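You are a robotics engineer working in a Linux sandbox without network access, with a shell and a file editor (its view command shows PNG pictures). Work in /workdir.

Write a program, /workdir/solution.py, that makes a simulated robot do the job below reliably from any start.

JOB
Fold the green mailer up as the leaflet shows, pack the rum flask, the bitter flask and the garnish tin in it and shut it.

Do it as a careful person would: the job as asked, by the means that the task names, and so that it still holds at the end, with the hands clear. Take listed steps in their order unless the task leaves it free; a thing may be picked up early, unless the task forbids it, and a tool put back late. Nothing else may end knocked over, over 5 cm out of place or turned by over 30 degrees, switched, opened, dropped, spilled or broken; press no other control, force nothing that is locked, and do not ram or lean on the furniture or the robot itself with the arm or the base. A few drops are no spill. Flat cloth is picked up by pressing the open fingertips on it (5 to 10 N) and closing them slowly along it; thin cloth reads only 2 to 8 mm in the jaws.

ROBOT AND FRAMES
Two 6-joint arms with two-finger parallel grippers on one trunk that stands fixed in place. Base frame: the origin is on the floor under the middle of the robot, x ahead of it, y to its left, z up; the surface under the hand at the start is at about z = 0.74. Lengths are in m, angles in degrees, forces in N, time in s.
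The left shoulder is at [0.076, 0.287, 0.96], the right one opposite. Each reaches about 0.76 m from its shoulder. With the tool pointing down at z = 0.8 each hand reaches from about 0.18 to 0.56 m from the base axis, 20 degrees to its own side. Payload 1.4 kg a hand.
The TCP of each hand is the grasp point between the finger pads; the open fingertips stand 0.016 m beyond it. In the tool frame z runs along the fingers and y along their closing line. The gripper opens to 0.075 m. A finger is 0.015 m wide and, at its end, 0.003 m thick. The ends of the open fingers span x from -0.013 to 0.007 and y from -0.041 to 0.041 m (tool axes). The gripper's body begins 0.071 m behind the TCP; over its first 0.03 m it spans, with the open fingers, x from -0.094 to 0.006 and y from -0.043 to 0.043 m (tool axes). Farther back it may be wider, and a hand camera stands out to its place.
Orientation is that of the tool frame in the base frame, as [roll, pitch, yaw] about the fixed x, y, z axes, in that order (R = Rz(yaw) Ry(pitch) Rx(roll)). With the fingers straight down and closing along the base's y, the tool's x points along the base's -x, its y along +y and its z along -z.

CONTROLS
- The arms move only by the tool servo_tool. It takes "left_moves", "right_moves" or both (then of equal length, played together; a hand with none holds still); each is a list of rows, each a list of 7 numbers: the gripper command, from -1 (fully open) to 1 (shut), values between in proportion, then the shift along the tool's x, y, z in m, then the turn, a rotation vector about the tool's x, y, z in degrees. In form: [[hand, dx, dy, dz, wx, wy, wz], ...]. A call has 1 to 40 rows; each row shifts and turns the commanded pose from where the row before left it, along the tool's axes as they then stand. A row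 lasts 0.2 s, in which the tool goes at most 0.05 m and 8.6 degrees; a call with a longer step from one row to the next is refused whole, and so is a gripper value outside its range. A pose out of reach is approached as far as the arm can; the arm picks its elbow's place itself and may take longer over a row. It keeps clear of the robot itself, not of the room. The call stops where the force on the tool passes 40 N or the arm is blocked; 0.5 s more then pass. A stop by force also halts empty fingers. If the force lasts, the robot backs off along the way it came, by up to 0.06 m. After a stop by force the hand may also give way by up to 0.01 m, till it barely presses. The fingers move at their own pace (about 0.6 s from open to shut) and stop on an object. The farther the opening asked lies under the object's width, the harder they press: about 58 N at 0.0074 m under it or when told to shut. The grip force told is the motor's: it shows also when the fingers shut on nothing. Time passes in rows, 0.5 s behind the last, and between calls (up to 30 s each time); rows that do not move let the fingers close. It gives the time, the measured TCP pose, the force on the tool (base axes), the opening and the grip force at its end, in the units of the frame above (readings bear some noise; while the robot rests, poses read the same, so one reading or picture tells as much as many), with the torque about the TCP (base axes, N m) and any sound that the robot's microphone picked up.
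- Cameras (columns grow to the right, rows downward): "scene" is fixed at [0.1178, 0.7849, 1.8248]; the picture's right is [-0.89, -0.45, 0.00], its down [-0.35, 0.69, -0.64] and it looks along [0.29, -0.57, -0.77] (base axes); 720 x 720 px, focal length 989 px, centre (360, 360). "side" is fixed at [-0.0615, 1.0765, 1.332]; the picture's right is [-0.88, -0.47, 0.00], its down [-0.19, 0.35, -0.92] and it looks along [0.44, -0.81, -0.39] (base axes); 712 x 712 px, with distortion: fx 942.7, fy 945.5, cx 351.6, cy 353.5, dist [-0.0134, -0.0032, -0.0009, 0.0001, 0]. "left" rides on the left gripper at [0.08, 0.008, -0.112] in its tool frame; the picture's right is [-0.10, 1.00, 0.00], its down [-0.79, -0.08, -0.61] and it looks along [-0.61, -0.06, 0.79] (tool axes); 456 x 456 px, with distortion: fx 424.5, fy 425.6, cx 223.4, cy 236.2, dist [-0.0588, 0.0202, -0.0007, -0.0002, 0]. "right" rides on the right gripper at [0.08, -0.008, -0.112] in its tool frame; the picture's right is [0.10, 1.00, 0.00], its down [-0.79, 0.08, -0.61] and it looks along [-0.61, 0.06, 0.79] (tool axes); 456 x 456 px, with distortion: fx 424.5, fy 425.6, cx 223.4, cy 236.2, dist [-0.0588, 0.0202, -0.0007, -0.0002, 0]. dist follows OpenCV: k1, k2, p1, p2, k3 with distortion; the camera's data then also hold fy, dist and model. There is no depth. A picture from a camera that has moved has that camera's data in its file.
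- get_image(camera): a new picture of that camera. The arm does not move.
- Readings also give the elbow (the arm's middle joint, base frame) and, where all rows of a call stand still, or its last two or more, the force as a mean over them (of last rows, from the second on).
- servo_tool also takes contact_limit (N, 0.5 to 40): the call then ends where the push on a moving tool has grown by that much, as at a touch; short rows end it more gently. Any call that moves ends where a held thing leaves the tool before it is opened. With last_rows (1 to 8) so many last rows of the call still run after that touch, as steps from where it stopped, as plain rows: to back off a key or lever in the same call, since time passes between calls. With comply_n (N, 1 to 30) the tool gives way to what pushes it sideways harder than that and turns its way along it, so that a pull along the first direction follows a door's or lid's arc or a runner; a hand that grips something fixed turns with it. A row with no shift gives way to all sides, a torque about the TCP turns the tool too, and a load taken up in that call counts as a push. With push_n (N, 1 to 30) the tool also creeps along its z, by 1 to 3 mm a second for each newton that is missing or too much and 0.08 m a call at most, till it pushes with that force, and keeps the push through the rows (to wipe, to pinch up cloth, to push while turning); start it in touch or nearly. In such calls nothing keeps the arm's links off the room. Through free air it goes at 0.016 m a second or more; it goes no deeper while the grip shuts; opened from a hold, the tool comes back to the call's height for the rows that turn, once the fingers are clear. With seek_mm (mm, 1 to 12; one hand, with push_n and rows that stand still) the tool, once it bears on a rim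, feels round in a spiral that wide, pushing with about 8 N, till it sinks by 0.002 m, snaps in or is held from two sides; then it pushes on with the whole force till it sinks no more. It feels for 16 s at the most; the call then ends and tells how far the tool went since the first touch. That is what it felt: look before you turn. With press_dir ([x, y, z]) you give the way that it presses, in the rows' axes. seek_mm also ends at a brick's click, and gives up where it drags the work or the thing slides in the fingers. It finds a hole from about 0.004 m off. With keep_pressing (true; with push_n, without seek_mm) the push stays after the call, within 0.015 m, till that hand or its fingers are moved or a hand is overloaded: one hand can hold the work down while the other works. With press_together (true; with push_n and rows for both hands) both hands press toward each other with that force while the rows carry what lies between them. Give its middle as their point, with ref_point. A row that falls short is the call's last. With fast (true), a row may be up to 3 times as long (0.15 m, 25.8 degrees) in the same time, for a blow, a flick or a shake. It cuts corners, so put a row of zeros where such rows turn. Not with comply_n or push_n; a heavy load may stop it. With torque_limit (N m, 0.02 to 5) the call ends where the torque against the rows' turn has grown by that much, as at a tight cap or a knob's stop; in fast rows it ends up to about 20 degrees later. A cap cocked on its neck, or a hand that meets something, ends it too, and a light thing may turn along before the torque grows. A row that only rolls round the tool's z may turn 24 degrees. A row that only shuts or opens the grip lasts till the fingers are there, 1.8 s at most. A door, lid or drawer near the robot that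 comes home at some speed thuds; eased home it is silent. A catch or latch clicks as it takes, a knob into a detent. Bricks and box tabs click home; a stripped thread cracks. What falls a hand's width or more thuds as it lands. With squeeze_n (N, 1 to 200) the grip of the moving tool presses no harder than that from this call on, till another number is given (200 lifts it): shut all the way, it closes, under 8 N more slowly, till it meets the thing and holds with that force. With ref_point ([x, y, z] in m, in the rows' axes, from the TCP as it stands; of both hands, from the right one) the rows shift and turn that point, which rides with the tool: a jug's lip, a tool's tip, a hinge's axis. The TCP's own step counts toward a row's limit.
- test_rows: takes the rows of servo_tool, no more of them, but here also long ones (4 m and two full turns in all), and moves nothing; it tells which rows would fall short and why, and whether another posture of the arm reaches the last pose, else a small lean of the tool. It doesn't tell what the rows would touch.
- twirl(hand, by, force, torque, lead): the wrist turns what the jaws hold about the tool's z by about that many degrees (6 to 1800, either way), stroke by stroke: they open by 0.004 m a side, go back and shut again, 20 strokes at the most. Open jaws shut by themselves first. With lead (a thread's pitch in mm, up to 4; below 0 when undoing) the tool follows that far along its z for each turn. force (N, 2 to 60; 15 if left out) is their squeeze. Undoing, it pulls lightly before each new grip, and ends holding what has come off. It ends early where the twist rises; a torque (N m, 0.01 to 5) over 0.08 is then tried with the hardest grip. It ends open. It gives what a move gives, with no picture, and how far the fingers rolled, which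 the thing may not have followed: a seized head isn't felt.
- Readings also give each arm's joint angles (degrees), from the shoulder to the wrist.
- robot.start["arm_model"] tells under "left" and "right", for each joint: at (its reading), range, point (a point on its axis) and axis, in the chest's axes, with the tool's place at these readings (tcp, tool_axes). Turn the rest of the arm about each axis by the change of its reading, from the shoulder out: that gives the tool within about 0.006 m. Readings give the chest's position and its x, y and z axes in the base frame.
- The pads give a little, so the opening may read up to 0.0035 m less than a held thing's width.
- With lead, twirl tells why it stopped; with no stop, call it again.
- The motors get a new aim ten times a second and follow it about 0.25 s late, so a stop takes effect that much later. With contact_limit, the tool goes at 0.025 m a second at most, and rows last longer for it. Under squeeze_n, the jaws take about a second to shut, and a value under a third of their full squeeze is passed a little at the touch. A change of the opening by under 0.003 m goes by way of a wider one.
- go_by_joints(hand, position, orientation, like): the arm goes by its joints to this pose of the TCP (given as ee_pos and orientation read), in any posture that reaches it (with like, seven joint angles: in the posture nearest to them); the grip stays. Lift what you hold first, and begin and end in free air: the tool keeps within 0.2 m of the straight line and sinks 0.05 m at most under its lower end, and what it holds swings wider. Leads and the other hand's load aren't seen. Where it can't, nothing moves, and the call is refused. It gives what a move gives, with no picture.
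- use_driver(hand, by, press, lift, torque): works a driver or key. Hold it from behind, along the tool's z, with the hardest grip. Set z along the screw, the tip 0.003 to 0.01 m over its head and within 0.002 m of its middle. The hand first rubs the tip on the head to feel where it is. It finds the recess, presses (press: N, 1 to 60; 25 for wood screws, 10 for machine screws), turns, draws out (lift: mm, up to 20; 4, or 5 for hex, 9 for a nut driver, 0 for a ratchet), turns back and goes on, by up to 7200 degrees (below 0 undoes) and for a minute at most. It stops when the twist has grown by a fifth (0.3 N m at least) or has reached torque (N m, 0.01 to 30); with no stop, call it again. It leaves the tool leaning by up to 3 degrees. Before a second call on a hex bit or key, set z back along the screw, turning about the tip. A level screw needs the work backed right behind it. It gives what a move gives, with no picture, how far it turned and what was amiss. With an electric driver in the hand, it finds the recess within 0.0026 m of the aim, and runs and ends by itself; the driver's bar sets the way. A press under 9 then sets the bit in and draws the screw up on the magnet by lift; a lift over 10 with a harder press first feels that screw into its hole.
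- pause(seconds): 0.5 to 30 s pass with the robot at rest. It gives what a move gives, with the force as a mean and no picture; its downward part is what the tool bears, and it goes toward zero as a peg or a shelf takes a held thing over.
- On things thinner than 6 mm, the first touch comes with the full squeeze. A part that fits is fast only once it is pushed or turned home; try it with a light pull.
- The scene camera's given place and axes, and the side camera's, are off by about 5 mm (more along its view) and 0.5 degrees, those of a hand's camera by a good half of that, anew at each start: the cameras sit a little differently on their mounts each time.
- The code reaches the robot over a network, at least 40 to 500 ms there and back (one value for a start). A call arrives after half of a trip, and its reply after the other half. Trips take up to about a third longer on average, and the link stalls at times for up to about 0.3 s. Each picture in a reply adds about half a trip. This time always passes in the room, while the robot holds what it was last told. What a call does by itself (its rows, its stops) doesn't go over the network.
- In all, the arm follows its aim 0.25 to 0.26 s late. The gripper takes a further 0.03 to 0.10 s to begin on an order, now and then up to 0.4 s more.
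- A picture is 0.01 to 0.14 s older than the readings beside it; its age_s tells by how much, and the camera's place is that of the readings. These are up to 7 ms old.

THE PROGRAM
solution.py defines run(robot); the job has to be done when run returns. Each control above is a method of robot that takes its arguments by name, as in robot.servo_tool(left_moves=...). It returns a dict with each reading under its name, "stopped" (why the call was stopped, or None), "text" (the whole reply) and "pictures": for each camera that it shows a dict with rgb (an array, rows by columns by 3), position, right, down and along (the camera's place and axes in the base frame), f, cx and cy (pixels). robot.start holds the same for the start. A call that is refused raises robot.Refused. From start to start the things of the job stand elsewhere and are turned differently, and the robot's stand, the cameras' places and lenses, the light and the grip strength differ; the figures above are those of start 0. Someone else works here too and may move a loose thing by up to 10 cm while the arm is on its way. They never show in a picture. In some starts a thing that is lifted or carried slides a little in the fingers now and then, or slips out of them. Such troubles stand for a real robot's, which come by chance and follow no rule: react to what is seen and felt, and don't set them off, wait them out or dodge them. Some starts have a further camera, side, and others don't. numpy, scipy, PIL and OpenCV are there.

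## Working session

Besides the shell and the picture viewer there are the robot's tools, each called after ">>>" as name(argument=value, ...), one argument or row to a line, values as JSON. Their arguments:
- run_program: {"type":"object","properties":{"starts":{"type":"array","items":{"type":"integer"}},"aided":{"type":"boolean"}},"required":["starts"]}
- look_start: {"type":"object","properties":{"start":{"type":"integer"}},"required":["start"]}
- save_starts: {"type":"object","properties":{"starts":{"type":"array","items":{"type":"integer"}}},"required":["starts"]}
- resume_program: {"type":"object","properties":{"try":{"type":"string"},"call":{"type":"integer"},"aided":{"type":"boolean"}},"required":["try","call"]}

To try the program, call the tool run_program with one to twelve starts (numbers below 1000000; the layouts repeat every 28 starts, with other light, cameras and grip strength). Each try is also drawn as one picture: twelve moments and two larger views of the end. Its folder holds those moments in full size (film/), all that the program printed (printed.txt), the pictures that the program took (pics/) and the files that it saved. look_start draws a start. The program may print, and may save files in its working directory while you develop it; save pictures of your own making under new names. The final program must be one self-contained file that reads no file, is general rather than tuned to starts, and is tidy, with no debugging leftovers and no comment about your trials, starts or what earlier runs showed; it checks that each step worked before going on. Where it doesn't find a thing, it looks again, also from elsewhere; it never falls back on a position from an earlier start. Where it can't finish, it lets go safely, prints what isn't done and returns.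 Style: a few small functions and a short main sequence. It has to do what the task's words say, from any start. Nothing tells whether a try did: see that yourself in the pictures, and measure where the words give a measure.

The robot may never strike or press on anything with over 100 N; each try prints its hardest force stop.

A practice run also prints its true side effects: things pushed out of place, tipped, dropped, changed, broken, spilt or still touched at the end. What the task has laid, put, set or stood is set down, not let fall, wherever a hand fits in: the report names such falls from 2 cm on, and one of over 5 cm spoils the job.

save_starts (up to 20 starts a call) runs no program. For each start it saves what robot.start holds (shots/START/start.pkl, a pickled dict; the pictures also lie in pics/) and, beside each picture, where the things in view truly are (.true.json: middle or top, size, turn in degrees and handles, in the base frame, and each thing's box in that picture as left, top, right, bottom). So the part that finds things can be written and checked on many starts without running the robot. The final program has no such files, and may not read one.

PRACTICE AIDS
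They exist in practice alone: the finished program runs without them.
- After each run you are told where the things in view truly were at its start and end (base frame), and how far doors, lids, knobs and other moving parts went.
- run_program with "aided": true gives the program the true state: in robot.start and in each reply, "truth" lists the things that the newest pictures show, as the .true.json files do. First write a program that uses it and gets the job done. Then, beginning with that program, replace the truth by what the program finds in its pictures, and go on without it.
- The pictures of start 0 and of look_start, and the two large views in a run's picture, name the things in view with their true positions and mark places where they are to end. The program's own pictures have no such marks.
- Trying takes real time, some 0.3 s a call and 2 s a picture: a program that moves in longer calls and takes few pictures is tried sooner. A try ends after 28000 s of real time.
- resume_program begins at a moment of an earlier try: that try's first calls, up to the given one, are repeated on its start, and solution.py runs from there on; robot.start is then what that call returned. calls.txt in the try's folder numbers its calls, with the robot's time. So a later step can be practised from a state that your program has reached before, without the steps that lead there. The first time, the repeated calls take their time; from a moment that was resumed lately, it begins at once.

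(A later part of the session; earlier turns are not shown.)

```bash
cd /workdir; cat dev/core.py
```

```text
from collections import namedtuple
from itertools import product
import numpy as np
from model import *
TIP = np.array([0.002, 0, 0.016])
OTHER = {"left": "right", "right": "left"}
FINGER = np.array([(x, y, z) for z, xs, ys in ((18, (-7, 8), (-1, 6)), (-46, (-91, 8), (-1, 23)), (-66, (-91, 8), (-1, 23)))
                   for x in xs for y in ys])
HAND_PARTS = [((-96, 9), (-62, 62), (-62, -80)), ((-78, -10), (-34, 34), (-75, -200)), ((-14, 100), (-24, 24), (-102, -138))]
LINKS = {1: ((-45, 45), (-50, 50), (-40, 300)), 2: ((-45, 285), (-50, 50), (-40, 100)), 3: ((-35, 95), (-42, 42), (-110, 35))}


def hand_parts(T, width):
    """The corners of convex pieces that enclose a hand at T."""
    pieces = [(FINGER + Y * width / 2) * (1, s, 1) for s in (1, -1)] + [list(product(*box)) for box in HAND_PARTS]
    return [apply(T, np.array(corners) / 1000) for corners in pieces]


def arm_parts(hand, T, width):
    links = chain(hand, joints(hand, T))
    return hand_parts(T, width) + [apply(links[i], np.array(list(product(*box))) / 1000) for i, box in LINKS.items()]


def lowest(T):
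    return np.vstack(hand_parts(T, 40))[:, 2].min()


def attitude(right, back, camera):
    """A hand that points down with its camera toward that bearing, then leans to the box's right and back."""
    return rot(X, -back) @ rot(Y, right) @ rot(Z, camera) @ np.diag([1.0, -1, -1])


Spot = namedtuple("Spot", "pose width load", defaults=(np.zeros(6),))
STIFFNESS = np.array([260, 320, 260, 23, 14, 12.0])


def hand_at(B, tip, angles, width=0.0, finger=None, push=(0, 0, 0)):
    """The hand with its fingertips, or the one toward `finger`, at tip (mm, box frame B), pushing so many N."""
    R = attitude(*angles)
    side = 0 if finger is None else np.sign(R[:, 1] @ finger)
    arm = R @ (TIP + Y * side * width / 2000)
    load = np.r_[B[:3, :3] @ push, B[:3, :3] @ np.cross(arm, push)]
    return Spot(B @ frame(np.asarray(tip) / 1000 - arm, R), width, load)


def on_panel(name, folds, x, y, under=0.0):
    """Where the flat blank's point (x, y) lies at these folds; `under` mm off the middle, to its underside."""
    return apply(panel_frames(folds)[name], (x, y, -under))


def eased(hand, T, slack=2.0):
    """Pose T, tilted about the fingertips by as little as it takes to bring it within the arm's reach."""
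    tip = apply(T, TIP)
    turns = [frame(tip, rot(k * a, 1.5)) @ frame(-tip) for a in (X, Y, Z) for k in (1, -1)]
    for _ in range(25):
        if margin(hand, T) >= slack:
            break
        T = max((turn @ T for turn in turns), key=lambda U: margin(hand, U))
    return T


class Trouble(Exception):
    pass


class Arms:
    """Both arms: keeps the commanded poses and corrects them by the measured errors of the trunk and the joints."""

    def __init__(self, robot):
        self.robot, self.last = robot, robot.start
        self.trunk, self.offsets = np.eye(4), {h: np.zeros(6) for h in SIDE}
        self.aim = {h: self.reading(h) for h in SIDE}
        self.spot = {h: Spot(self.aim[h], 0) for h in SIDE}
        self.grip = {h: min(75.0, self.width(h)) if self.last[h + "_finger_force"] < 5 else 0.0 for h in SIDE}

    def reading(self, hand):
        R = Rotation.from_euler("xyz", self.last[hand + "_orientation"], degrees=True).as_matrix()
        return frame(self.last[hand + "_ee_pos"], R)

    def width(self, hand):
        return self.last[hand + "_gripper_width"] * 1000

    def to_aim(self, hand, T, load=np.zeros(6)):
        T = eased(hand, inv(self.trunk) @ T)
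        if margin(hand, T) < 0:
            raise Trouble("the %s arm cannot reach a pose %s %s" % (hand, T[:3, 3].round(3), joints(hand, T)))
        q = joints(hand, T)
        give = np.degrees(jacobian(hand, q, T[:3, 3]).T @ load / STIFFNESS)
        return eased(hand, forward(hand, q - self.offsets[hand] - flex(hand, q) + give), 0.5)

    def from_aim(self, hand, T):
        q = joints(hand, T)
        return self.trunk @ forward(hand, q + self.offsets[hand] + flex(hand, q))

    def pose(self, hand):
        return self.from_aim(hand, self.reading(hand))

    def tip(self, hand, B):
        return apply(np.linalg.inv(B) @ self.pose(hand), TIP) * 1000

    def move(self, paths, step=30, turn=8.0, settle=0, **options):
        """Plays paths {hand: [(pose, opening), ...]} together, at most step mm and turn degrees a row."""
        rows = {h: [] for h in paths}
        for stage in zip(*paths.values()):
            goals = {h: (self.to_aim(h, s.pose, s.load), s.width) for h, s in zip(paths, stage)}
            self.spot.update(zip(paths, stage))
            steps = {h: (T[:3, 3] - self.aim[h][:3, 3], turn_of(self.aim[h][:3, :3].T @ T[:3, :3]))
                     for h, (T, _) in goals.items()}
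            n = 1 + int(max(max(np.linalg.norm(d) * 1000 / step, np.linalg.norm(w) / turn) for d, w in steps.values()))
            for h, (d, w) in steps.items():
                R, (T, width) = self.aim[h][:3, :3], goals[h]
                for opening in np.linspace(self.grip[h], width, n + 1)[1:]:
                    rows[h].append([float(v) for v in (np.clip(1 - opening / 37.5, -1, 1), *(R.T @ d / n), *(w / n))])
                    R = R @ Rotation.from_rotvec(w / n, degrees=True).as_matrix()
                self.aim[h], self.grip[h] = T, width
        for h in rows:
            rows[h] += [[rows[h][-1][0]] + [0.0] * 6] * settle
        for i in range(0, len(rows[h]), 40):
            self.last = self.robot.servo_tool(**{h + "_moves": rows[h][i:i + 40] for h in rows}, **options)
            if self.last["stopped"] or "short by" in self.last["text"]:
                print('STOP', self.last["stopped"], [l for l in self.last["text"].split('\n') if 'short by' in l])
                self.aim.update({h: self.reading(h) for h in (SIDE if self.last["stopped"] else rows)})
                return False
        return True

    def travel(self, goals, **options):
        """Goes through free air to goals {hand: Spot} by the joints, but without dipping on the way."""
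        ends = {h: (self.from_aim(h, self.aim[h]), self.from_aim(h, self.to_aim(h, goal.pose))) for h, goal in goals.items()}
        qs = {h: [joints(h, inv(self.trunk) @ T) for T in ends[h]] for h in goals}
        shares, paths = np.linspace(0, 1, 2 + int(max(abs(b - a).max() for a, b in qs.values()) / 5))[1:], {}
        for h, (a, b) in qs.items():
            poses = [self.trunk @ forward(h, a + (b - a) * t) for t in shares]
            floors = np.interp(shares, (0, 1), [lowest(T) for T in ends[h]])
            paths[h] = [Spot(frame(Z * max(0, floor - lowest(T))) @ T, goals[h].width) for T, floor in zip(poses, floors)]
            paths[h][-1] = goals[h]
        return self.move(paths, step=48, turn=8.4, **options)

    def jaws(self, hand, width, rows=3, **options):
        return self.move({hand: [self.spot[hand]._replace(width=width)]}, settle=rows, **options)
```

```bash
cd /workdir; cat dev/vision.py dev/eyes.py
```

```text
from scipy.optimize import least_squares
from core import *

View = namedtuple("View", "rgb green clear K pose noise")


def dense(outline, spacing=4.0):
    corners = np.c_[outline, np.zeros(len(outline))]
    return np.vstack([np.linspace(a, b, 1 + int(np.linalg.norm(b - a) / spacing), endpoint=False)
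                      for a, b in zip(corners, np.roll(corners, -1, 0))])


RIMS = {name: dense(panel[3]) for name, panel in PANELS.items()}
CUTS = np.cumsum([len(rim) for rim in RIMS.values()])[:-1]


def camera_pose(picture):
    return frame(picture["position"], axes(picture["along"], picture["right"]))


def project(K, pose, points):
    p = (points - pose[:3, 3]) @ pose[:3, :3]
    return np.clip(p[:, :2] / np.maximum(p[:, 2:], 0.01) @ K[:2, :2] + K[:2, 2], -8000, 8000)


def make_view(picture, pose, parts, noise):
    """An undistorted picture, with how green each pixel is and where no part of the robot hides the table."""
    K = np.array([[picture["f"], 0, picture["cx"] - 0.5], [0, picture.get("fy") or picture["f"], picture["cy"] - 0.5], Z])
    dist = np.zeros(5) if picture.get("dist") is None else np.array(picture["dist"], float)
    rgb = cv2.undistort(np.ascontiguousarray(picture["rgb"], np.uint8), K, dist)
    clear = cv2.undistort(np.full(rgb.shape[:2], 255, np.uint8), K, dist) // 255
    for part in parts:
        if ((part - pose[:3, 3]) @ pose[:3, 2]).min() > 0.02:
            cv2.fillConvexPoly(clear, cv2.convexHull(project(K, pose, part).astype(np.int32)), 0)
    clear = cv2.erode(clear, np.ones((7, 7), np.uint8), borderValue=0)
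    colour = np.log(cv2.GaussianBlur(rgb.astype(np.float32), (0, 0), 0.7) + 6)
    return View(rgb, np.clip((colour[..., 1] - colour[..., 0] - 0.08) / 0.14, 0, 1), clear, K, pose, noise)


def rims(B, folds):
    """Points along all panels' outlines, and each one's offset to a face of its panel."""
    frames = panel_frames(folds)
    points = np.vstack([apply(frames[name], rim) for name, rim in RIMS.items()])
    faces = np.vstack([np.tile(frames[name][:3, 2] * CARD / 2, (len(rim), 1)) for name, rim in RIMS.items()])
    return apply(B, points / 1000), faces @ B[:3, :3].T / 1000


def drawn(shape, pixels):
    mask = np.zeros(shape, np.uint8)
    for outline in np.split(pixels, CUTS):
        cv2.fillPoly(mask, [np.round(outline * 8).astype(np.int32)], 1, shift=3)
    return mask.astype(np.float32)


def edge_gaps(view, pixels, reach):
    """The outline points on the mailer's silhouette, their outward normals, and how far out the green really ends."""
    tangent = np.vstack([np.roll(p, -1, 0) - np.roll(p, 1, 0) for p in np.split(pixels, CUTS)])
    normal = tangent[:, ::-1] * (1, -1) / (np.linalg.norm(tangent, axis=1, keepdims=True) + 1e-9)
    mask = drawn(view.green.shape, pixels)

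    def sample(image, steps):
        spots = (pixels[:, None] + normal[:, None] * steps[:, None]).astype(np.float32)
        return cv2.remap(image, spots, None, cv2.INTER_LINEAR)
    outward = sample(cv2.morphologyEx(mask, cv2.MORPH_CLOSE, np.ones((7, 7))), np.array([-2.0, 2.0])) @ (1, -1)
    steps = np.arange(-reach, reach + 1.0)
    clear = sample(view.clear.astype(np.float32), steps) > 0.99
    used = np.flatnonzero((abs(outward) > 0.9) & clear[:, reach - 3:reach + 4].all(1))
    gaps = (sample(view.green - mask, steps) * clear).sum(1) + 0.5
    return used, (normal * np.sign(outward)[:, None])[used], gaps[used]


Fit = namedtuple("Fit", "B folds poses spread share count information")


def fit(views, B, folds, slack, reaches):
    """Moves the mailer, its folds and the cameras till its silhouette lies on the green's edge in all views.

    slack is how far off each may be: {"place": mm, "yaw": degrees, fold: degrees}."""
    names = [name for name in slack if name in PANELS]
    n = 3 + len(names)
    prior = np.r_[[slack["place"]] * 2, slack["yaw"], [slack[name] for name in names],
                  np.ravel([[v.noise[0]] * 3 + [v.noise[1]] * 3 + [0.5] for v in views])]
    mailer = lambda x: (B @ nudge(np.array([0, 0, x[2], x[0], x[1], 0])),
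                        {**folds, **{name: folds[name] + d for name, d in zip(names, x[3:])}})

    def pixels(view, shape, y):
        (points, faces), pose = shape, view.pose @ nudge(y)
        near = np.sign(((view.pose[:3, 3] - points) * faces).sum(1, keepdims=True))
        return project(view.K, pose, points + near * faces)
    x = np.zeros(len(prior))
    for reach in reaches:
        shape, shapes = rims(*mailer(x)), [rims(*mailer(x + d)) for d in np.eye(len(x))[:n] * 0.01]
        information, pull, errors = np.diag(prior ** -2.0), -x / prior ** 2, []
        for i, view in enumerate(views):
            own = np.arange(7) + n + 7 * i
            now = pixels(view, shape, x[own])
            used, normal, gaps = edge_gaps(view, now, reach)
            moved = [pixels(view, s, x[own]) for s in shapes] + [pixels(view, shape, x[own] + d) for d in np.eye(7)[:6] * 0.01]
            J = np.zeros((len(used), len(x)))
            J[:, np.r_[:n, own]] = np.array([((p - now)[used] * normal).sum(1) * 100 for p in moved] + [np.ones(len(used))]).T
            error = gaps - x[own[6]]
            weight = 1 / (1 + (3 * error / reach) ** 2) ** (2 if reach < 6 else 1) / max(4.0, reach)
            information, pull = information + J.T * weight @ J, pull + J.T * weight @ error
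            errors += list(abs(error))
        x = x + np.linalg.solve(information, pull)
    spread = dict(zip(["x", "y", "yaw"] + names, np.sqrt(np.diag(np.linalg.inv(information)))))
    poses = [view.pose @ nudge(y) for view, y in zip(views, x[n:].reshape(-1, 7))]
    return Fit(*mailer(x), poses, spread, np.mean(np.array(errors + [9]) < 1.5), len(errors), information[n:n + 6, n:n + 6])


def top_view(view, image, centre, half, cell):
    """The image laid out on the level plane through centre: rows run along y, columns along x, `half` cells each way."""
    x, y = np.meshgrid(*[np.arange(-half, half + 1) * cell] * 2)
    pixels = project(view.K, view.pose, centre + np.c_[x.ravel(), y.ravel(), np.zeros(x.size)])
    return cv2.remap(image, pixels.reshape(*x.shape, 2).astype(np.float32), None, cv2.INTER_LINEAR)


def search(view, B, folds, turn, half=130, cell=0.005):
    """Where on the table, within `turn` degrees of B, the mailer's silhouette covers the green best."""
    seen = top_view(view, (2 * view.green - 1) * view.clear, B[:3, 3], half, cell)
    eye, found = view.pose[:3, 3], []
    for yaw in np.arange(-turn, turn + 1, 4):
        turned = B @ frame(R=rot(Z, yaw))
        rays = rims(turned, folds)[0] - eye
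        shadow = eye + rays * (TABLE - eye[2]) / rays[:, 2:]
        score = cv2.filter2D(seen, -1, drawn((161, 161), (shadow - B[:3, 3])[:, :2] / cell + 80), borderType=cv2.BORDER_CONSTANT)
        _, best, _, spot = cv2.minMaxLoc(score)
        found.append((best, frame([*(np.array(spot) - half) * cell, 0]) @ turned))
    return max(found, key=lambda f: f[0])[1]
from vision import *

FLAT = dict.fromkeys(PANELS, 0.0)
WIDE, NARROW = (40, 40, 30, 20, 12, 8, 5, 3, 3, 3), (16, 12, 8, 5, 3, 3)
ROOM = {"left": ((0.16, -0.14, 0.795), (0.62, 0.58, 2)), "right": ((0.16, -0.39, 0.795), (0.62, 0.31, 2))}
JOINT_PLAY = np.array([0.08, 0.07, 0.05, 0.15, 0.15, 0.15])


class Bench(Arms):
    """The arms, their cameras, and what is known of the mailer: its place B and its fold angles."""

    def __init__(self, robot):
        super().__init__(robot)
        pictures = robot.start["pictures"]
        self.told_mount = {h: inv(self.reading(h)) @ camera_pose(pictures[h]) for h in SIDE}
        self.mount, self.scene = dict(self.told_mount), camera_pose(pictures["scene"])
        self.B, self.folds = frame((0.45, 0.1, TABLE)), dict(FLAT)

    def view(self, camera, noise):
        picture = self.robot.get_image(camera=camera)["pictures"][camera]
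        hands, pose = {h: self.pose(h) for h in SIDE}, self.scene
        if camera in SIDE:
            hands[camera] = self.from_aim(camera, camera_pose(picture) @ inv(self.told_mount[camera]))
            pose = hands[camera] @ self.mount[camera]
        return make_view(picture, pose, [p for h in SIDE for p in arm_parts(h, hands[h], self.width(h))], noise)


def park(A, *hands):
    A.travel({h: Spot(frame((0.3, -0.3 if h == "right" else 0.45, 0.95), axes(0.3 * X - Z, -X)), 75) for h in hands})


def viewpoints(A, hand, B, count=12):
    """Poses in postures as unlike as can be, from which that hand's camera sees much of the blank's outline."""
    away = unit([*(B[:2, 3] - (0.06, 0.3 * SIDE[hand])), 0])
    lens = make_view(A.robot.start["pictures"][hand], A.mount[hand], hand_parts(np.eye(4), 75), None)
    outline, poses = rims(B, FLAT)[0], []
    for *angles, height, short in product(range(-45, 46, 15), range(-40, 31, 14), range(-190, 11, 50), (0.1, 0.2), (0, 0.12)):
        R = rot(Z, np.degrees(np.arctan2(-away[0], away[1]))) @ attitude(*angles)
        sight, eye = R @ (-0.5, 0, 0.87), R @ (0.08, 0, -0.112)
        T = frame(apply(B, 0.05 * Y) - short * away - eye + sight * (height + eye[2]) / sight[2], R)
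        if sight[2] < -0.6 and margin(hand, T) > 6:
            corners, (low, high) = np.vstack(hand_parts(T, 75)), ROOM[hand]
            if ((low < corners) & (corners < high)).all() and len(edge_gaps(lens, project(lens.K, T @ lens.pose, outline), 3)[0]) > 110:
                poses.append(T)
    qs = np.array([joints(hand, T) for T in poses]).reshape(-1, 6)
    apart, chosen = norm((qs[:, None] - qs) * (2, 2, 2, 1, 1, 0.5), axis=2), [0][:len(poses)]
    while len(chosen) < min(count, len(poses)):
        chosen.append(apart[chosen].min(0).argmax())
    return [poses[i] for i in sorted(chosen, key=lambda i: qs[i, 5])]


def find_blank(A):
    """Finds the flat blank in the scene picture, clearing the view with the left arm if need be."""
    for aside in (None, (0.25, 0.55, 0.9), (0.25, 0.05, 1.0)):
        if aside:
            A.travel({"left": Spot(frame(aside, axes(-Z, -X)), 75)})
        view = A.view("scene", (0.5, 5))
        seen = fit([view], search(view, A.B, FLAT, 180), FLAT, {"place": 30, "yaw": 5}, WIDE)
        if seen.share > 0.85 and seen.count > 200:
            return seen
    raise Trouble("the flat mailer is not in view")


def survey(A, hand, B):
    """Looks at the blank from many sides; gives the joint readings, where the camera truly was, and the weights."""
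    shots = []
    for T in viewpoints(A, hand, B):
        A.travel({hand: Spot(T, 75)}, settle=3)
        view = A.view(hand, (9, 30))
        seen = fit([view], B, FLAT, {"place": 0.01, "yaw": 0.01}, WIDE)
        q, eye = joints(hand, view.pose @ inv(A.mount[hand])), seen.poses[0]
        print('view', hand, seen.count, round(seen.share, 2), 'track', (q - flex(hand, q) - joints(hand, A.aim[hand])).round(2), ((view.pose @ inv(A.mount[hand]) - A.from_aim(hand, A.aim[hand]))[:3, 3] * 1000).round(1))  #D
        if seen.share > 0.85 and seen.count > 60:
            J = jacobian(hand, q, eye[:3, 3]) * JOINT_PLAY
            J = np.vstack([eye[:3, :3].T @ J[3:], eye[:3, :3].T @ np.radians(J[:3]) * 1000])
            weights = np.linalg.cholesky(inv(inv(seen.information) / 4 + J @ J.T)).T
            shots.append((hand, q, inv(B) @ eye, weights))
    park(A, hand)
    return shots


def adjust(A, B, shots):
    """Fits the blank's place, the trunk's lean, the joints' offsets and the cameras' mounts to the shots."""
    def errors(x):
        A.B = B @ nudge(np.r_[0, 0, x[:3], 0])
        A.trunk = frame(0.96 * Z) @ nudge(np.r_[x[3:5], 0, 0, 0, x[5]]) @ frame(-0.96 * Z)
        for h, y in zip(SIDE, x[6:].reshape(2, 12)):
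            A.offsets[h], A.mount[h] = y[:6], A.told_mount[h] @ nudge(y[6:])
        misses = [weights @ gap(A.B @ eye, A.trunk @ forward(h, q + A.offsets[h]) @ A.mount[h]) for h, q, eye, weights in shots]
        return np.r_[np.ravel(misses), x / np.r_[4, 25, 25, 1.5, 1.5, 5, np.tile([3] * 6 + [0.4] * 3 + [4] * 3, 2)]]
    x = least_squares(errors, least_squares(errors, np.zeros(30), max_nfev=8).x, loss="soft_l1", f_scale=2, max_nfev=8).x
    print('adjust', x[:6].round(2), x[6:18].round(2), x[18:].round(2), 'rms', errors(x).std().round(2))  #D
    return np.median(abs(errors(x)))


def calibrate(A):
    """Measures the arms' and the cameras' errors against the flat blank, which must lie still meanwhile."""
    park(A, "right")
    shots = []
    for _ in range(3):
        before = find_blank(A)
        shots = [survey(A, h, before.B) for h in SIDE]
        after = find_blank(A)
        moved = gap(inv(before.B) @ before.poses[0], inv(after.B) @ after.poses[0]), gap(before.B, after.B)  #D
        print('moved', moved[0].round(1), moved[1].round(1), [len(s) for s in shots])  #D
        if norm(gap(before.B, after.B) * (4, 4, 4, 1, 1, 1)) < 6 and min(map(len, shots)) >= 5:
            if adjust(A, before.B, sum(shots, [])) < 1.5:
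                A.scene = A.B @ inv(after.B) @ after.poses[0]
                return
    raise Trouble("the cameras could not be matched with the arms")
```

```bash
cd /workdir; cat dev/steps.py
```

```text
from aid import *
FIRST = frame((0.42, 0.21, TABLE))
WORK = frame((0.385, 0.245, TABLE), rot(Z, -90))
HAND = {-1: "left", 1: "right"}
NAME = {-1: "left ", 1: "right "}
LENGTH = {"front": 62.9, "flap": 56.6}


def mirrored(s, angles):
    """Hand angles given for the box's right side, for side s."""
    right, back, camera = angles
    return (right, back, camera) if s > 0 else (-right, back, -180 - camera)


def at(B, s, tip, angles, width=0.0, finger=None, push=(0, 0, 0)):
    """hand_at for side s, given as for the right side."""
    m = np.array([s, 1, 1])
    return hand_at(B, m * tip, mirrored(s, angles), width, None if finger is None else m * finger, m * push)


def backed(spot, mm, width=None):
    """The hand drawn back along its fingers."""
    return Spot(spot.pose @ frame(-Z * mm / 1000), spot.width if width is None else width)


def raised(spot, mm, width=None):
    return Spot(frame(Z * mm / 1000) @ spot.pose, spot.width if width is None else width)


def shifted(spot, B, mm):
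    return Spot(frame(B[:3, :3] @ mm / 1000) @ spot.pose, spot.width)


def between(keys, t):
    """The row of keys {t: values} at t."""
    ts = sorted(keys)
    return np.array([np.interp(t, ts, column) for column in np.array([keys[k] for k in ts], float).T])


def about(point, axis, deg):
    p = np.asarray(point) / 1000
    return frame(p, rot(axis, deg)) @ frame(-p)


def park(A, *hands):
    A.travel({h: Spot(frame((.3, -.2 if h == 'right' else .42, .95), axes(-Z + .3 * X, -X)), 0) for h in hands})


def pin(A, h, spot, force=20):
    """Presses the shut fingertips on the card; spot(z, push) gives the hand's place."""
    A.move({h: [spot(14, (0, 0, 0))]})
    A.move({h: [spot(0, (0, 0, 0))]}, step=5, settle=1)
    A.move({h: [spot(CARD, (0, 0, -force))]}, step=8, settle=1)


def unpin(A, h, mm=40):
    A.move({h: [raised(A.spot[h], 0)]}, step=10)
    A.move({h: [raised(A.spot[h], mm)]})


def crease_frame(B, name):
    """A frame on the table at the middle of the front wall's or the flap's crease, the panel toward its -y."""
    return B @ (frame((0, -0.0565, 0)) if name == "front" else frame((0, 0.2292, 0), rot(Z, 180)))


def ratchet(A, h, name, x, camera):
    """Creases a flat panel: one finger pins beside its crease while the other levers its edge up."""
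    for n in range(6):
        E = crease_frame(A.B, name)
        P = lambda z, a, w, push=(0, 0, 0): hand_at(E, (x, 6.5, z), (0, a, camera), w, Y, push)
        if n == 0: A.travel({h: P(60, 0, 75)})
        A.move({h: [P(10, -2, 75)]}); A.move({h: [P(-1, -2, 75)]}, step=5, settle=1)
        A.move({h: [P(2.8, -3, 75, (0, 0, -20))]}, step=8, settle=1)
        F, shut = (0, 6, -22), LENGTH[name] - 18
        A.move({h: [P(2.8, -3, LENGTH[name] + 7, F)._replace(width=shut)]}, settle=4, squeeze_n=18 if n == 0 else 14)
        w = A.width(h)
        A.move({h: [P(2.8, a, w, F)._replace(width=shut) for a in (9, 18, 27)]}, turn=3); w2 = A.width(h)
        A.move({h: [P(2.8, 24, w, (0, 0, -12))._replace(width=75)]}, settle=2)
        A.move({h: [P(15, 10, 75)]}, settle=1); rep(A, 'rest w %.0f %.0f' % (w, w2), '', name)
        A.folds[name] += 8; look(A)
        if A.folds[name] > 15: break
    A.move({h: [P(40, 0, 75)]})


def pinch_low(A, h, x, camera):
    """Slips a finger under the front wall's raised edge, pinches the wall and stands it up."""
    B, th, lam = A.B, A.folds['front'], 38
    e = on_panel('front', {'front': th}, x, -119.4, 1.4); tip = np.array([x, e[1] + (e[2] - 3) * np.tan(np.radians(lam)), 3])
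    Q = lambda p, w: hand_at(B, p, (0, -lam, camera), w, -Y)
    A.move({h: [Q(tip + (0, -30, 25), 45), Q(tip + (0, -22, 0), 45)]})
    A.move({h: [Q(tip + (0, -1, 0), 45)]}, step=8)
    A.move({h: [Q(tip + (0, -1, 0), 20)]}, step=4, settle=1, squeeze_n=200)
    A.jaws(h, 0); rep(A, 'clamp', h[0], 'front')
    r = 63 - (e[2] - 3) / np.cos(np.radians(lam))
    R = lambda a, t: hand_at(B, on_panel('front', {'front': a}, x, -56.5 - r), (0, t - 90, camera))
    A.move({h: [R(90 - lam, 90 - lam)] + [R(a, a) for a in (60, 70, 80, 90)]}, step=8, settle=1); rep(A, 'upright', h[0], 'front')
    A.folds['front'] = 87; look(A)


def carry(A, h, goal):
    B = A.B; G = np.linalg.inv(B) @ A.pose(h)
    w, d = turn_of(goal[:3, :3] @ B[:3, :3].T), goal[:3, 3] - B[:3, 3]
    A.B = goal
    A.move({h: [Spot(frame(B[:3, 3] + d * t + Z * z, rot(Z, w[2] * t) @ B[:3, :3]) @ G, 0)
                for t, z in ((0, .004), (.25, .004), (.5, .004), (.75, .004), (1, .004), (1, 0))]}, step=15, turn=6, settle=1)
    rep(A, 'carried', h[0], 'front'); look(A)


def let_go_wall(A, h, lean=20):
    """Leans the held front wall outward, then opens the hand, giving way as the wall springs back."""
    B, T = A.B, A.spot[h].pose
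    leant = lambda a: Spot(B @ about((0, -56.5, 1.4), X, a) @ np.linalg.inv(B) @ T, 0)
    A.move({h: [leant(lean / 2), leant(lean)]}, step=12)
    A.move({h: [shifted(leant(lean), B, (0, -5 * k, 0))._replace(width=10 * k) for k in range(1, 5)]}, settle=2)
    A.move({h: [backed(A.spot[h], 50)]}); rep(A, 'free', '', 'front')
    A.folds['front'] = 46; look(A)


def pinch_wall(A, h, x, camera, lean=20):
    """Pinches the creased front wall and stands it up."""
    B, th = A.B, A.folds['front']
    R = lambda a, t, w=0: hand_at(B, on_panel('front', {'front': a}, x, -56.5 - 42), (-15, -t, camera), w)
    A.travel({h: raised(R(th, 0, 45), 60)}); A.move({h: [backed(R(th, lean, 45), 35)]}); A.move({h: [R(th, lean, 45)]}, step=15, settle=1)
    A.jaws(h, 0, squeeze_n=200); rep(A, 'clamp', h[0], 'front')
    A.move({h: [R(90 - t, t) for t in (lean, lean / 2, 0)]}, step=12, settle=1); rep(A, 'upright', h[0], 'front')
    A.folds['front'] = 87; look(A)


SWEEP = {0: (-35, 50, 180), 30: (-30, 45, 180), 45: (-30, 45, 180), 75: (-15, 28, 180), 100: (-10, 25, 180)}


def raise_back(A):
    """The right hand pins the base while the left one, hooked under the flap, folds the back wall over."""
    behind = lambda a, y=272, under=-4: hand_at(A.B, on_panel('lid', {'back': a}, -30, y, under), between(SWEEP, a))
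    base = lambda z, push: hand_at(A.B, (0, 0, z), (-20, -40, 185), push=push)
    out = lambda: shifted(behind(0), A.B, (0, 35, 0))
    A.travel({'right': base(70, (0, 0, 0)), 'left': raised(out(), 40)})
    pin(A, 'right', base); rep(A, 'pin', 'r', 'front'); look(A)
    A.move({'left': [out()]}); A.move({'left': [behind(0)]}, step=10, settle=1); rep(A, 'under', 'l', 'flap', 'lid', 'back')
    for a in ((8, 16, 24, 32, 40), (50, 60, 70, 80, 90, 103)):
        A.folds.update(back=a[-1] - 18, lid=10, flap=25)
        A.move({'left': [behind(b) for b in a]}, step=20); rep(A, 'fold%d' % a[-1], 'lr', 'flap', 'lid', 'back')
    A.folds.update(back=41, lid=0)
    A.move({'left': [behind(b) for b in (85, 70, 55, 40)] + [behind(40, 218, 6)]}); rep(A, 'rest', 'l', 'flap', 'lid', 'back')
    for a in ((55, 70, 85, 100), (112, 122)):
        A.folds.update(back=a[-1] - 6, lid=10, flap=20)
        A.move({'left': [behind(b, 218 - (b - 40) / 4, 3) for b in a]}, step=20); rep(A, 'fold%d' % a[-1], 'lr', 'flap', 'lid', 'back')
    A.folds.update(back=58, lid=0)
    A.move({'left': [behind(b, 222, 3) for b in (100, 85, 70, 55)] + [behind(50, 250, 3)]}, settle=1); rep(A, 'rest', 'l', 'flap', 'lid', 'back', 'front')
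    unpin(A, 'right', 60); look(A)
    top = on_panel('flap', A.folds, -30, 286)
    A.move({'left': [hand_at(A.B, top + (0, 35, -20), (-25, 15, 180)), hand_at(A.B, top + (0, 20, 25), (-30, 0, 180))]})
    park(A, 'right')
    A.move({'left': [hand_at(A.B, top + (0, -120, 25), (-30, 0, 180))]}); rep(A, 'over', '', 'back')


OUTER = (33, -5, -90)
LID = {50: (68, -15, -90, 16), 70: (68, 10, -65, 12), 90: (60, 15, -60, 9), 110: (45, 15, -60, 5), 160: (45, 15, -60, 2)}


def hover(A, s):
    """Takes a hand to its waiting place beside the box, clear of the standing lid."""
    A.travel({HAND[s]: at(A.B, s, (185, -20, 110), (20, -12, -15))})


def pin_side(A, s):
    hover(A, s)
    spot = lambda z, push: at(A.B, s, (155, 10, z), OUTER, push=push)
    A.travel({HAND[s]: shifted(spot(60, (0, 0, 0)), A.B, (15 * s, 0, 0))})
    pin(A, HAND[s], spot); rep(A, 'pin', HAND[s][0]); look(A)


def behind_lid(A, a, x=100, y=182, off=0, force=0, s=1):
    *angles, under = between(LID, a)
    return at(A.B, s, on_panel('lid', {'back': a}, x, y, under + off), angles, push=(0, 0, -force))


def overbend_back(A):
    pin_side(A, -1)
    a0 = A.folds['back'] - 3
    out = shifted(behind_lid(A, a0), A.B, (65, 0, 0))
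    A.travel({'right': backed(out, 40)}); A.move({'right': [out, behind_lid(A, a0)]}, step=20); rep(A, 'behind', 'r', 'back')
    A.folds['back'] = 135
    A.move({'right': [behind_lid(A, b) for b in (70, 85, 100, 115, 126, 136)]}, step=15); A.move({'right': [behind_lid(A, 136, 72, 126)]}, step=12)
    A.folds['back'] = 150
    A.move({'right': [behind_lid(A, b, 72, 126, 0, f) for b, f in ((143, 6), (150, 13), (154, 22))]}, step=6, settle=5); wait(A, 12); rep(A, 'fold', 'r', 'back', 'lid', 'right back ear')
    A.folds['back'] = 86
    A.move({'right': [behind_lid(A, b, 72, 126) for b in (150, 140, 125, 110, 95, 80)] + [behind_lid(A, 78, 72, 126, 4)]}, step=15)
    A.move({'right': [shifted(A.spot['right'], A.B, (110, 5, 10))]})
    unpin(A, 'left'); hover(A, -1); hover(A, 1); snap(A); rep(A, 'rest', '', 'back', 'lid', 'right wing', 'right back ear'); look(A)


def hold_front(A, s, force=10):
    """Pinches the front wall toward side s, stands it up and presses the box on the table with it."""
    h, th = HAND[s], A.folds['front']
    R = lambda a, t, w=0, f=0: at(A.B, s, on_panel('front', {'front': a}, 45, -56.5 - 40), (30, -t, 0), w, push=(0, 0, -f))
    lean = min(90 - th, 20)
    A.travel({h: backed(R(th, lean, 40), 55)}); A.move({h: [R(th, lean, 40)]}, step=15, settle=1)
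    A.jaws(h, 0, squeeze_n=200); rep(A, 'clamp', h[0], 'front')
    A.move({h: [R(90 - lean, lean), R(80, 10), R(88, 2)]}, step=12, settle=1)
    A.folds['front'] = 88; look(A)
    A.move({h: [R(88, 2, 0, force)]}, step=8, settle=1); rep(A, 'held', h[0], 'front'); look(A)


EARS = {"back": {0: (48, 10, -80), 30: (48, 5, -85), 60: (48, -17, -105), 75: (45, -27, -125), 90: (40, -36, -135),
                 120: (25, -48, -130), 150: (17, -56, -138), 175: (5, -58, -138)},
        "front": {60: (15, -40, -135), 90: (25, -35, -135), 120: (30, -30, -135), 140: (40, -25, -135), 158: (45, -15, -125)}}


def fold_ear(A, s, wall):
    h, ear, k = HAND[s], NAME[s] + wall + ' ear', 1 if wall == 'back' else -1
    def behind(a, off=0):
        tip = on_panel(ear, {wall: A.folds[wall], ear: a}, s * 137, k * 70.5, 4 + off)
        return hand_at(A.B, tip, mirrored(s, between(EARS[wall], a)))
    a0 = min(A.folds[ear], 0)
    out = shifted(behind(a0, 8), A.B, (40 * s, 0, 0))
    A.travel({h: raised(out, 70)}); A.move({h: [out, behind(a0, 8)]}, step=20); rep(A, 'behind', h[0], ear)
    for a in ((0, 20, 40, 60, 75, 90, 105, 120), (135, 150, 165, 178)):
        A.folds[ear] = min(a[-1], 170)
        A.move({h: [behind(b) for b in a]}, step=10, settle=8 if a[-1] > 170 else 1); rep(A, 'fold%d' % a[-1], h[0], ear, wall)
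    A.folds[ear] = 95
    A.move({h: [behind(b) for b in (160, 140, 120, 100, 80)] + [behind(75, 4)]}, step=15)
    A.move({h: [shifted(A.spot[h], A.B, (25 * s, 0, 70))]}); hover(A, s); snap(A); rep(A, 'rest', '', ear, wall); look(A)


def stand_back(A, s):
    h = HAND[s]; P = lambda a: behind_lid(A, a, s=s)
    a0 = min(A.folds['back'], 84) - 6
    out = shifted(P(a0), A.B, (65 * s, 0, 0))
    A.travel({h: backed(out, 40)}); A.move({h: [out, P(a0)]}, step=20)
    A.move({h: [P(89)]}, step=6, settle=2); rep(A, 'pushed', h[0], 'back', 'lid')
    A.folds['back'] = 87
    A.move({h: [P(78)]}, step=10); A.move({h: [shifted(A.spot[h], A.B, (85 * s, 0, 0))]})
    hover(A, s); snap(A); rep(A, 'rest', '', 'back', NAME[s] + 'back ear', NAME[s] + 'front ear'); look(A)


def let_go_front(A, s):
    h = HAND[s]
    A.move({h: [Spot(A.spot[h].pose, 0)]}, step=8); A.jaws(h, 30)
    A.move({h: [backed(A.spot[h], 70)]}); hover(A, s); A.folds['front'] = 84; snap(A); rep(A, 'let go', '', 'front', 'back'); look(A)


def wait(A, t):
    if not dry(A.robot): A.robot.pause(seconds=t)


def polar(x, z, r, deg):
    return np.array([x + r * np.cos(np.radians(deg)), 0, z + r * np.sin(np.radians(deg))])


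def tip_box(A, s, edge, deg):
    """The holding hand tips the box over its far edge, so that side s rises."""
    h = HAND[-s]; held = A.spot[h]
    A.move({h: [Spot(held.pose, 0)]}, step=8)
    A.move({h: [Spot(A.B @ about((-s * edge, 0, 0), Y, -s * deg) @ np.linalg.inv(A.B) @ held.pose, 0)]}, step=8, settle=1)
    return held


def roll_side(A, s):
    h, n = HAND[s], NAME[s]; N = (n + 'outer', n + 'top', n + 'inner'); y = np.array([0, -10, 0])
    P = lambda tip, lean, front, w=0: at(A.B, s, tip + y, (lean, -front, -90), w, -X)
    A.travel({h: P((275, 0, 60), 50, 15)}); A.move({h: [P((265, 0, 12), 55, 15)]})
    held = tip_box(A, s, *((230, 5) if s > 0 else (100, 7))); rep(A, 'tipped', 'lr', 'front', *N)
    A.move({h: [P((208, 0, 10), 55, 15)]}, step=15)
    A.move({HAND[-s]: [Spot(held.pose, 0), held]}, step=8, settle=1); rep(A, 'under', 'lr', 'front', *N)
    for a in ((12, 20, 30, 45), (60, 75, 90, 100)):
        A.folds[N[0]] = min(90, a[-1] - 5)
        A.move({h: [P(polar(98.2, 1.4, 108, b), 55 - b * .25, 15 + b * .15) for b in a]}, step=15); rep(A, 'up%d' % a[-1], h[0], *N, 'back', 'lid', n + 'wing', n + 'back ear', n + 'front ear')
    snap(A)
    ROLL = ((118, 44, 30, 0), (125, 44, 30, 62), (150, 46, 30, 66), (178, 52, 30, 70), (200, 58, 24, 69), (225, 62, 16, 55), (240, 61, 10, 42), (250, 60, 5, 30))
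    for k in (ROLL[:2], ROLL[2:4], ROLL[4:6], ROLL[6:]):
        A.folds.update({N[1]: min(90, k[-1][0] - 90), N[2]: max(0, k[-1][0] - 180)})
        A.move({h: [P(polar(95, 66, r, b) + (0, 2, 0), lean, 30, w) for b, r, lean, w in k]}, step=8, settle=2); rep(A, 'roll%d' % k[-1][0], h[0], *N, 'back', 'front')
    latch(A, s)


def latch(A, s):
    h, n = HAND[s], NAME[s]; N = (n + 'outer', n + 'top', n + 'inner')
    S = lambda z, w=0: at(A.B, s, (95, -7, z), (0, -30, -90), w)
    for _ in range(3):
        A.move({h: [S(16)]}, step=4, settle=4, squeeze_n=200); text = A.last['text']; rep(A, 'squeezed', h[0], *N, 'back', 'front')
        A.folds.update(dict.fromkeys(N, 90))
        A.jaws(h, 0, squeeze_n=7); text += A.last['text']
        A.move({h: [S(10)]}, step=2, settle=2); text += A.last['text']; rep(A, 'dragged', h[0], *N)
        A.jaws(h, 30); text += A.last['text']
        if 'click' in text or dry(A.robot): break
    A.move({h: [backed(A.spot[h], 85)]}, squeeze_n=200); rep(A, 'free', '', *N)
    Q = lambda z, f=0: at(A.B, s, (90.5, -6, z), (0, -20, -45), push=(0, 0, -f))
    A.move({h: [Q(85)]}, settle=2); A.move({h: [Q(69)]}, step=5, settle=1); rep(A, 'on', h[0], *N)
    A.move({h: [Q(65, 18)]}, step=8, settle=2); rep(A, 'pressed', h[0], *N)
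    A.move({h: [Q(90)]}); hover(A, s); snap(A); rep(A, 'free', '', *N, 'back', 'front')


SECOND = frame((0.41, 0.16, TABLE), rot(Z, -90))


FINAL = frame((0.38, 0.16, TABLE), rot(Z, -60))
GOODS = {"rum flask": 42, "bitter flask": 42, "garnish tin": 48}


def item_frame(A, name):
    if dry(A.robot): return frame(({'r': (.614, -.35, .75), 'b': (.615, -.258, .75), 'g': (.616, -.166, .75)})[name[0]], rot(Z, 89))
    snap(A, 'right'); t = things(A).get(name) or {'rum flask': dict(centre=(.614, -.35), yaw=89), 'bitter flask': dict(centre=(.615, -.258), yaw=85), 'garnish tin': dict(centre=(.616, -.166), yaw=92)}[name]
    return frame((*t['centre'][:2], .75), rot(Z, t['yaw']))


def pack(A, name, x):
    h, w = 'right', GOODS[name]
    I = item_frame(A, name)
    G = lambda F, tip, width, tilt=0: hand_at(F @ about(tip, Y, tilt), tip, (0, -36, -90), width)
    I = max((I, I @ frame(R=rot(Z, 180))), key=lambda F: margin(h, G(F, (0, 4, 4), 0).pose))
    A.travel({h: G(I, (0, 4, 70), 70)}); A.move({h: [G(I, (0, 4, 30), 70)]}); A.move({h: [G(I, (0, 4, 4), 70)]}, step=10, settle=1)
    A.jaws(h, 0, rows=6, squeeze_n=30); rep(A, 'grasp', 'r')
    A.move({h: [G(I, (0, 4, 30), 0), G(I, (0, 4, 80), 0)]}, step=20); rep(A, 'lifted', 'r')
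    tilt = -15 * np.sign(x)
    A.travel({h: G(A.B, (200, -20, 95), 0)}); rep(A, 'way', 'r')
    low = 4 + CARD + w / 2 * np.sin(np.radians(abs(tilt)))
    A.move({h: [G(A.B, (x / 2, 0, 95), 0), G(A.B, (x * .8, 5, 60), 0, tilt), G(A.B, (x, 8, low + 15), 0, tilt)]}, step=25); rep(A, 'over', 'r')
    A.move({h: [G(A.B, (x, 8, low), 0, tilt)]}, step=6, settle=1); rep(A, 'down', 'r')
    A.jaws(h, w + 4); rep(A, 'open', 'r')
    A.move({h: [G(A.B, (x * .9, 5, 40), w + 4, tilt), G(A.B, (x / 2, -5, 95), w + 7), G(A.B, (200, -20, 100), w + 7)]}); snap(A); rep(A, 'out', 'r'); look(A)
    if not dry(A.robot):
        for n in GOODS:
            if n in things(A): t = things(A)[n]; print('   ', n, (apply(np.linalg.inv(A.B), t['centre']) * 1000).round(), t['yaw'])


WINGS = {1: {0: (55, -20, -30), 30: (55, -20, -30), 60: (55, -50, -60), 145: (55, -50, -60), 170: (55, -65, -60)},
         -1: {0: (-55, 10, -195), 30: (-70, -5, -165), 60: (-70, -20, -150), 120: (-70, -20, -150), 145: (-55, -35, -150), 170: (-40, -50, -150)}}
GIVE = {-10: (87, 0), 0: (88, 0), 15: (92, 6), 45: (92, 6), 90: (90, 0), 120: (85, -3), 170: (83, -10)}


def fold_wing(A, s, end=168):
    h, wing = HAND[s], NAME[s] + 'wing'
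    def behind(a, off=0, give=True):
        back, lid = between(GIVE, a) if give else (87, 0)
        return hand_at(A.B, on_panel(wing, {'back': back, 'lid': lid, wing: a}, s * 130, 178, 4 + off), between(WINGS[s], a))
    out = shifted(behind(-10, 8), A.B, (45 * s, 0, 0))
    A.travel({h: shifted(out, A.B, (20 * s, -40, 20))}); A.move({h: [out, behind(-10, 8)]}, step=20); rep(A, 'behind', h[0], wing, 'back', 'lid')
    for a in ((0, 15, 30, 45, 60, 75, 90, 105, 120), (135, 150, 160, end)):
        A.folds[wing] = min(a[-1], 163); A.folds['back'], A.folds['lid'] = between(GIVE, a[-1])
        A.move({h: [behind(b) for b in a]}, step=10, settle=1); rep(A, 'fold%d' % a[-1], h[0], wing, 'back', 'lid')
    A.folds.update({wing: 92, 'back': 85, 'lid': 0})
    A.move({h: [behind(b, 0, False) for b in (150, 130, 110, 90, 75)]}, step=15)
    A.move({h: [shifted(A.spot[h], A.B, (50 * s, -10, 10))]}); hover(A, s); snap(A); rep(A, 'rest', '', wing, 'back', 'lid'); look(A)


def crease_flap(A, h='left', end=95, hold=5):
    back = A.folds['back'] = 87
    R = lambda a, w=0: hand_at(A.B, on_panel('flap', {'back': back, 'flap': a}, 0, 229.2 + 22), (-15, 90 - back - a, 180), w)
    A.travel({h: shifted(backed(R(0, 50), 50), A.B, (-90, -40, 0))}); A.move({h: [backed(R(0, 50), 50), R(0, 50)]}, step=15, settle=1)
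    A.jaws(h, 0, squeeze_n=200); rep(A, 'clamp', h[0], 'flap', 'lid', 'back')
    for a in ((10, 20, 30, 40, 50), (60, 70, 80, end)):
        A.folds['flap'] = a[-1]
        A.move({h: [R(b) for b in a]}, turn=5, settle=1); rep(A, 'fold%d' % a[-1], h[0], 'flap', 'lid', 'back')
    snap(A); wait(A, hold); rep(A, 'held', h[0], 'flap', 'lid', 'back')
    A.folds['flap'] = 52
    A.move({h: [R(b) for b in (80, 65, 52)]}); A.jaws(h, 35); A.move({h: [backed(A.spot[h], 55)]})
    hover(A, -1); snap(A); rep(A, 'rest', '', 'flap', 'lid', 'back'); look(A)


def shut(A, h='left'):
    N, w = ('flap', 'lid', 'back', 'front'), 58; park(A, 'right')
    folds = lambda g, phi: {'back': 90, 'lid': 90 - g, 'flap': phi}
    def F(g, phi, f=0, off=0, s=37, most=20):
        lean = min(g - np.degrees(np.arcsin(s * np.sin(np.radians(phi)) / (w - 2))), most)
        return hand_at(A.B, on_panel('flap', folds(g, phi), 0, 229.2 + s, 1.5 + off), (0, lean, 180), w, -Y, push=(0, f * .4, -f))
    g0, p0 = 180 - A.folds['back'] - A.folds['lid'], A.folds['flap']
    first = lambda off: F(g0, p0, 0, off, 44, -15)
    A.travel({h: shifted(first(35), A.B, (-90, -20, 0))}); A.move({h: [first(30), first(3)]}, step=15); rep(A, 'on', h[0], *N)
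    A.folds.update(folds(65, 76)); A.move({h: [F(75, 64, 2, s=43, most=-5), F(65, 76, 3, s=40, most=8)]}, step=8); rep(A, 'shut65', h[0], *N)
    for k in (((56, 90, 4),), ((53, 105, 6),), ((50, 120, 8),), ((42, 122, 8), (34, 122, 8)), ((27, 120, 7), (22, 117, 6), (18, 114, 6))):
        A.folds.update(folds(*k[-1][:2]))
        A.move({h: [F(*v) for v in k]}, step=6, turn=4, settle=1); rep(A, 'shut%d' % k[-1][0], h[0], *N)
    snap(A)
    L = lambda g, r, off=0, f=0, w=72, x=0: hand_at(A.B, on_panel('lid', folds(g, 0), x, 119.5 + r, 2 + off), (0, 0, 180), w, Y, push=(0, 0, -f))
    A.move({h: [L(17, 45, 0, 8)]}, step=4, turn=4, settle=1); rep(A, 'open', h[0], *N)
    A.move({h: [L(8, 47, 0, 12)]}, step=4, settle=2); rep(A, 'deep', h[0], *N)
    A.move({h: [L(8, 47, 10), L(8, 88, 14)]}, step=12, settle=1); rep(A, 'off', h[0], *N)
    A.folds.update(folds(0, 90))
    A.move({h: [L(g, 88, 0, 4) for g in (8, 4, 0)]}, step=6, settle=1); rep(A, 'press', h[0], *N)
    A.move({h: [L(0, 88, 0, 6)]}, settle=2); rep(A, 'pressed', h[0], *N); wait(A, 8)
    A.move({h: [L(0, 88, 25)]}, step=10); rep(A, 'off', h[0], *N)
    W = lambda y, z: hand_at(A.B, (-25, y, z), (0, -20, 180))
    A.move({h: [W(-85, 90), W(-80, 55), W(-70, 55)]}); A.move({h: [W(-59, 55)]}, step=3, settle=2); rep(A, 'wall', h[0], *N)
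    A.move({h: [W(-80, 58), W(-80, 100)]})
    hover(A, -1); snap(A); snap(A, 'scene'); rep(A, 'end', '', *N); wait(A, 10); rep(A, 'end', '', *N)
```

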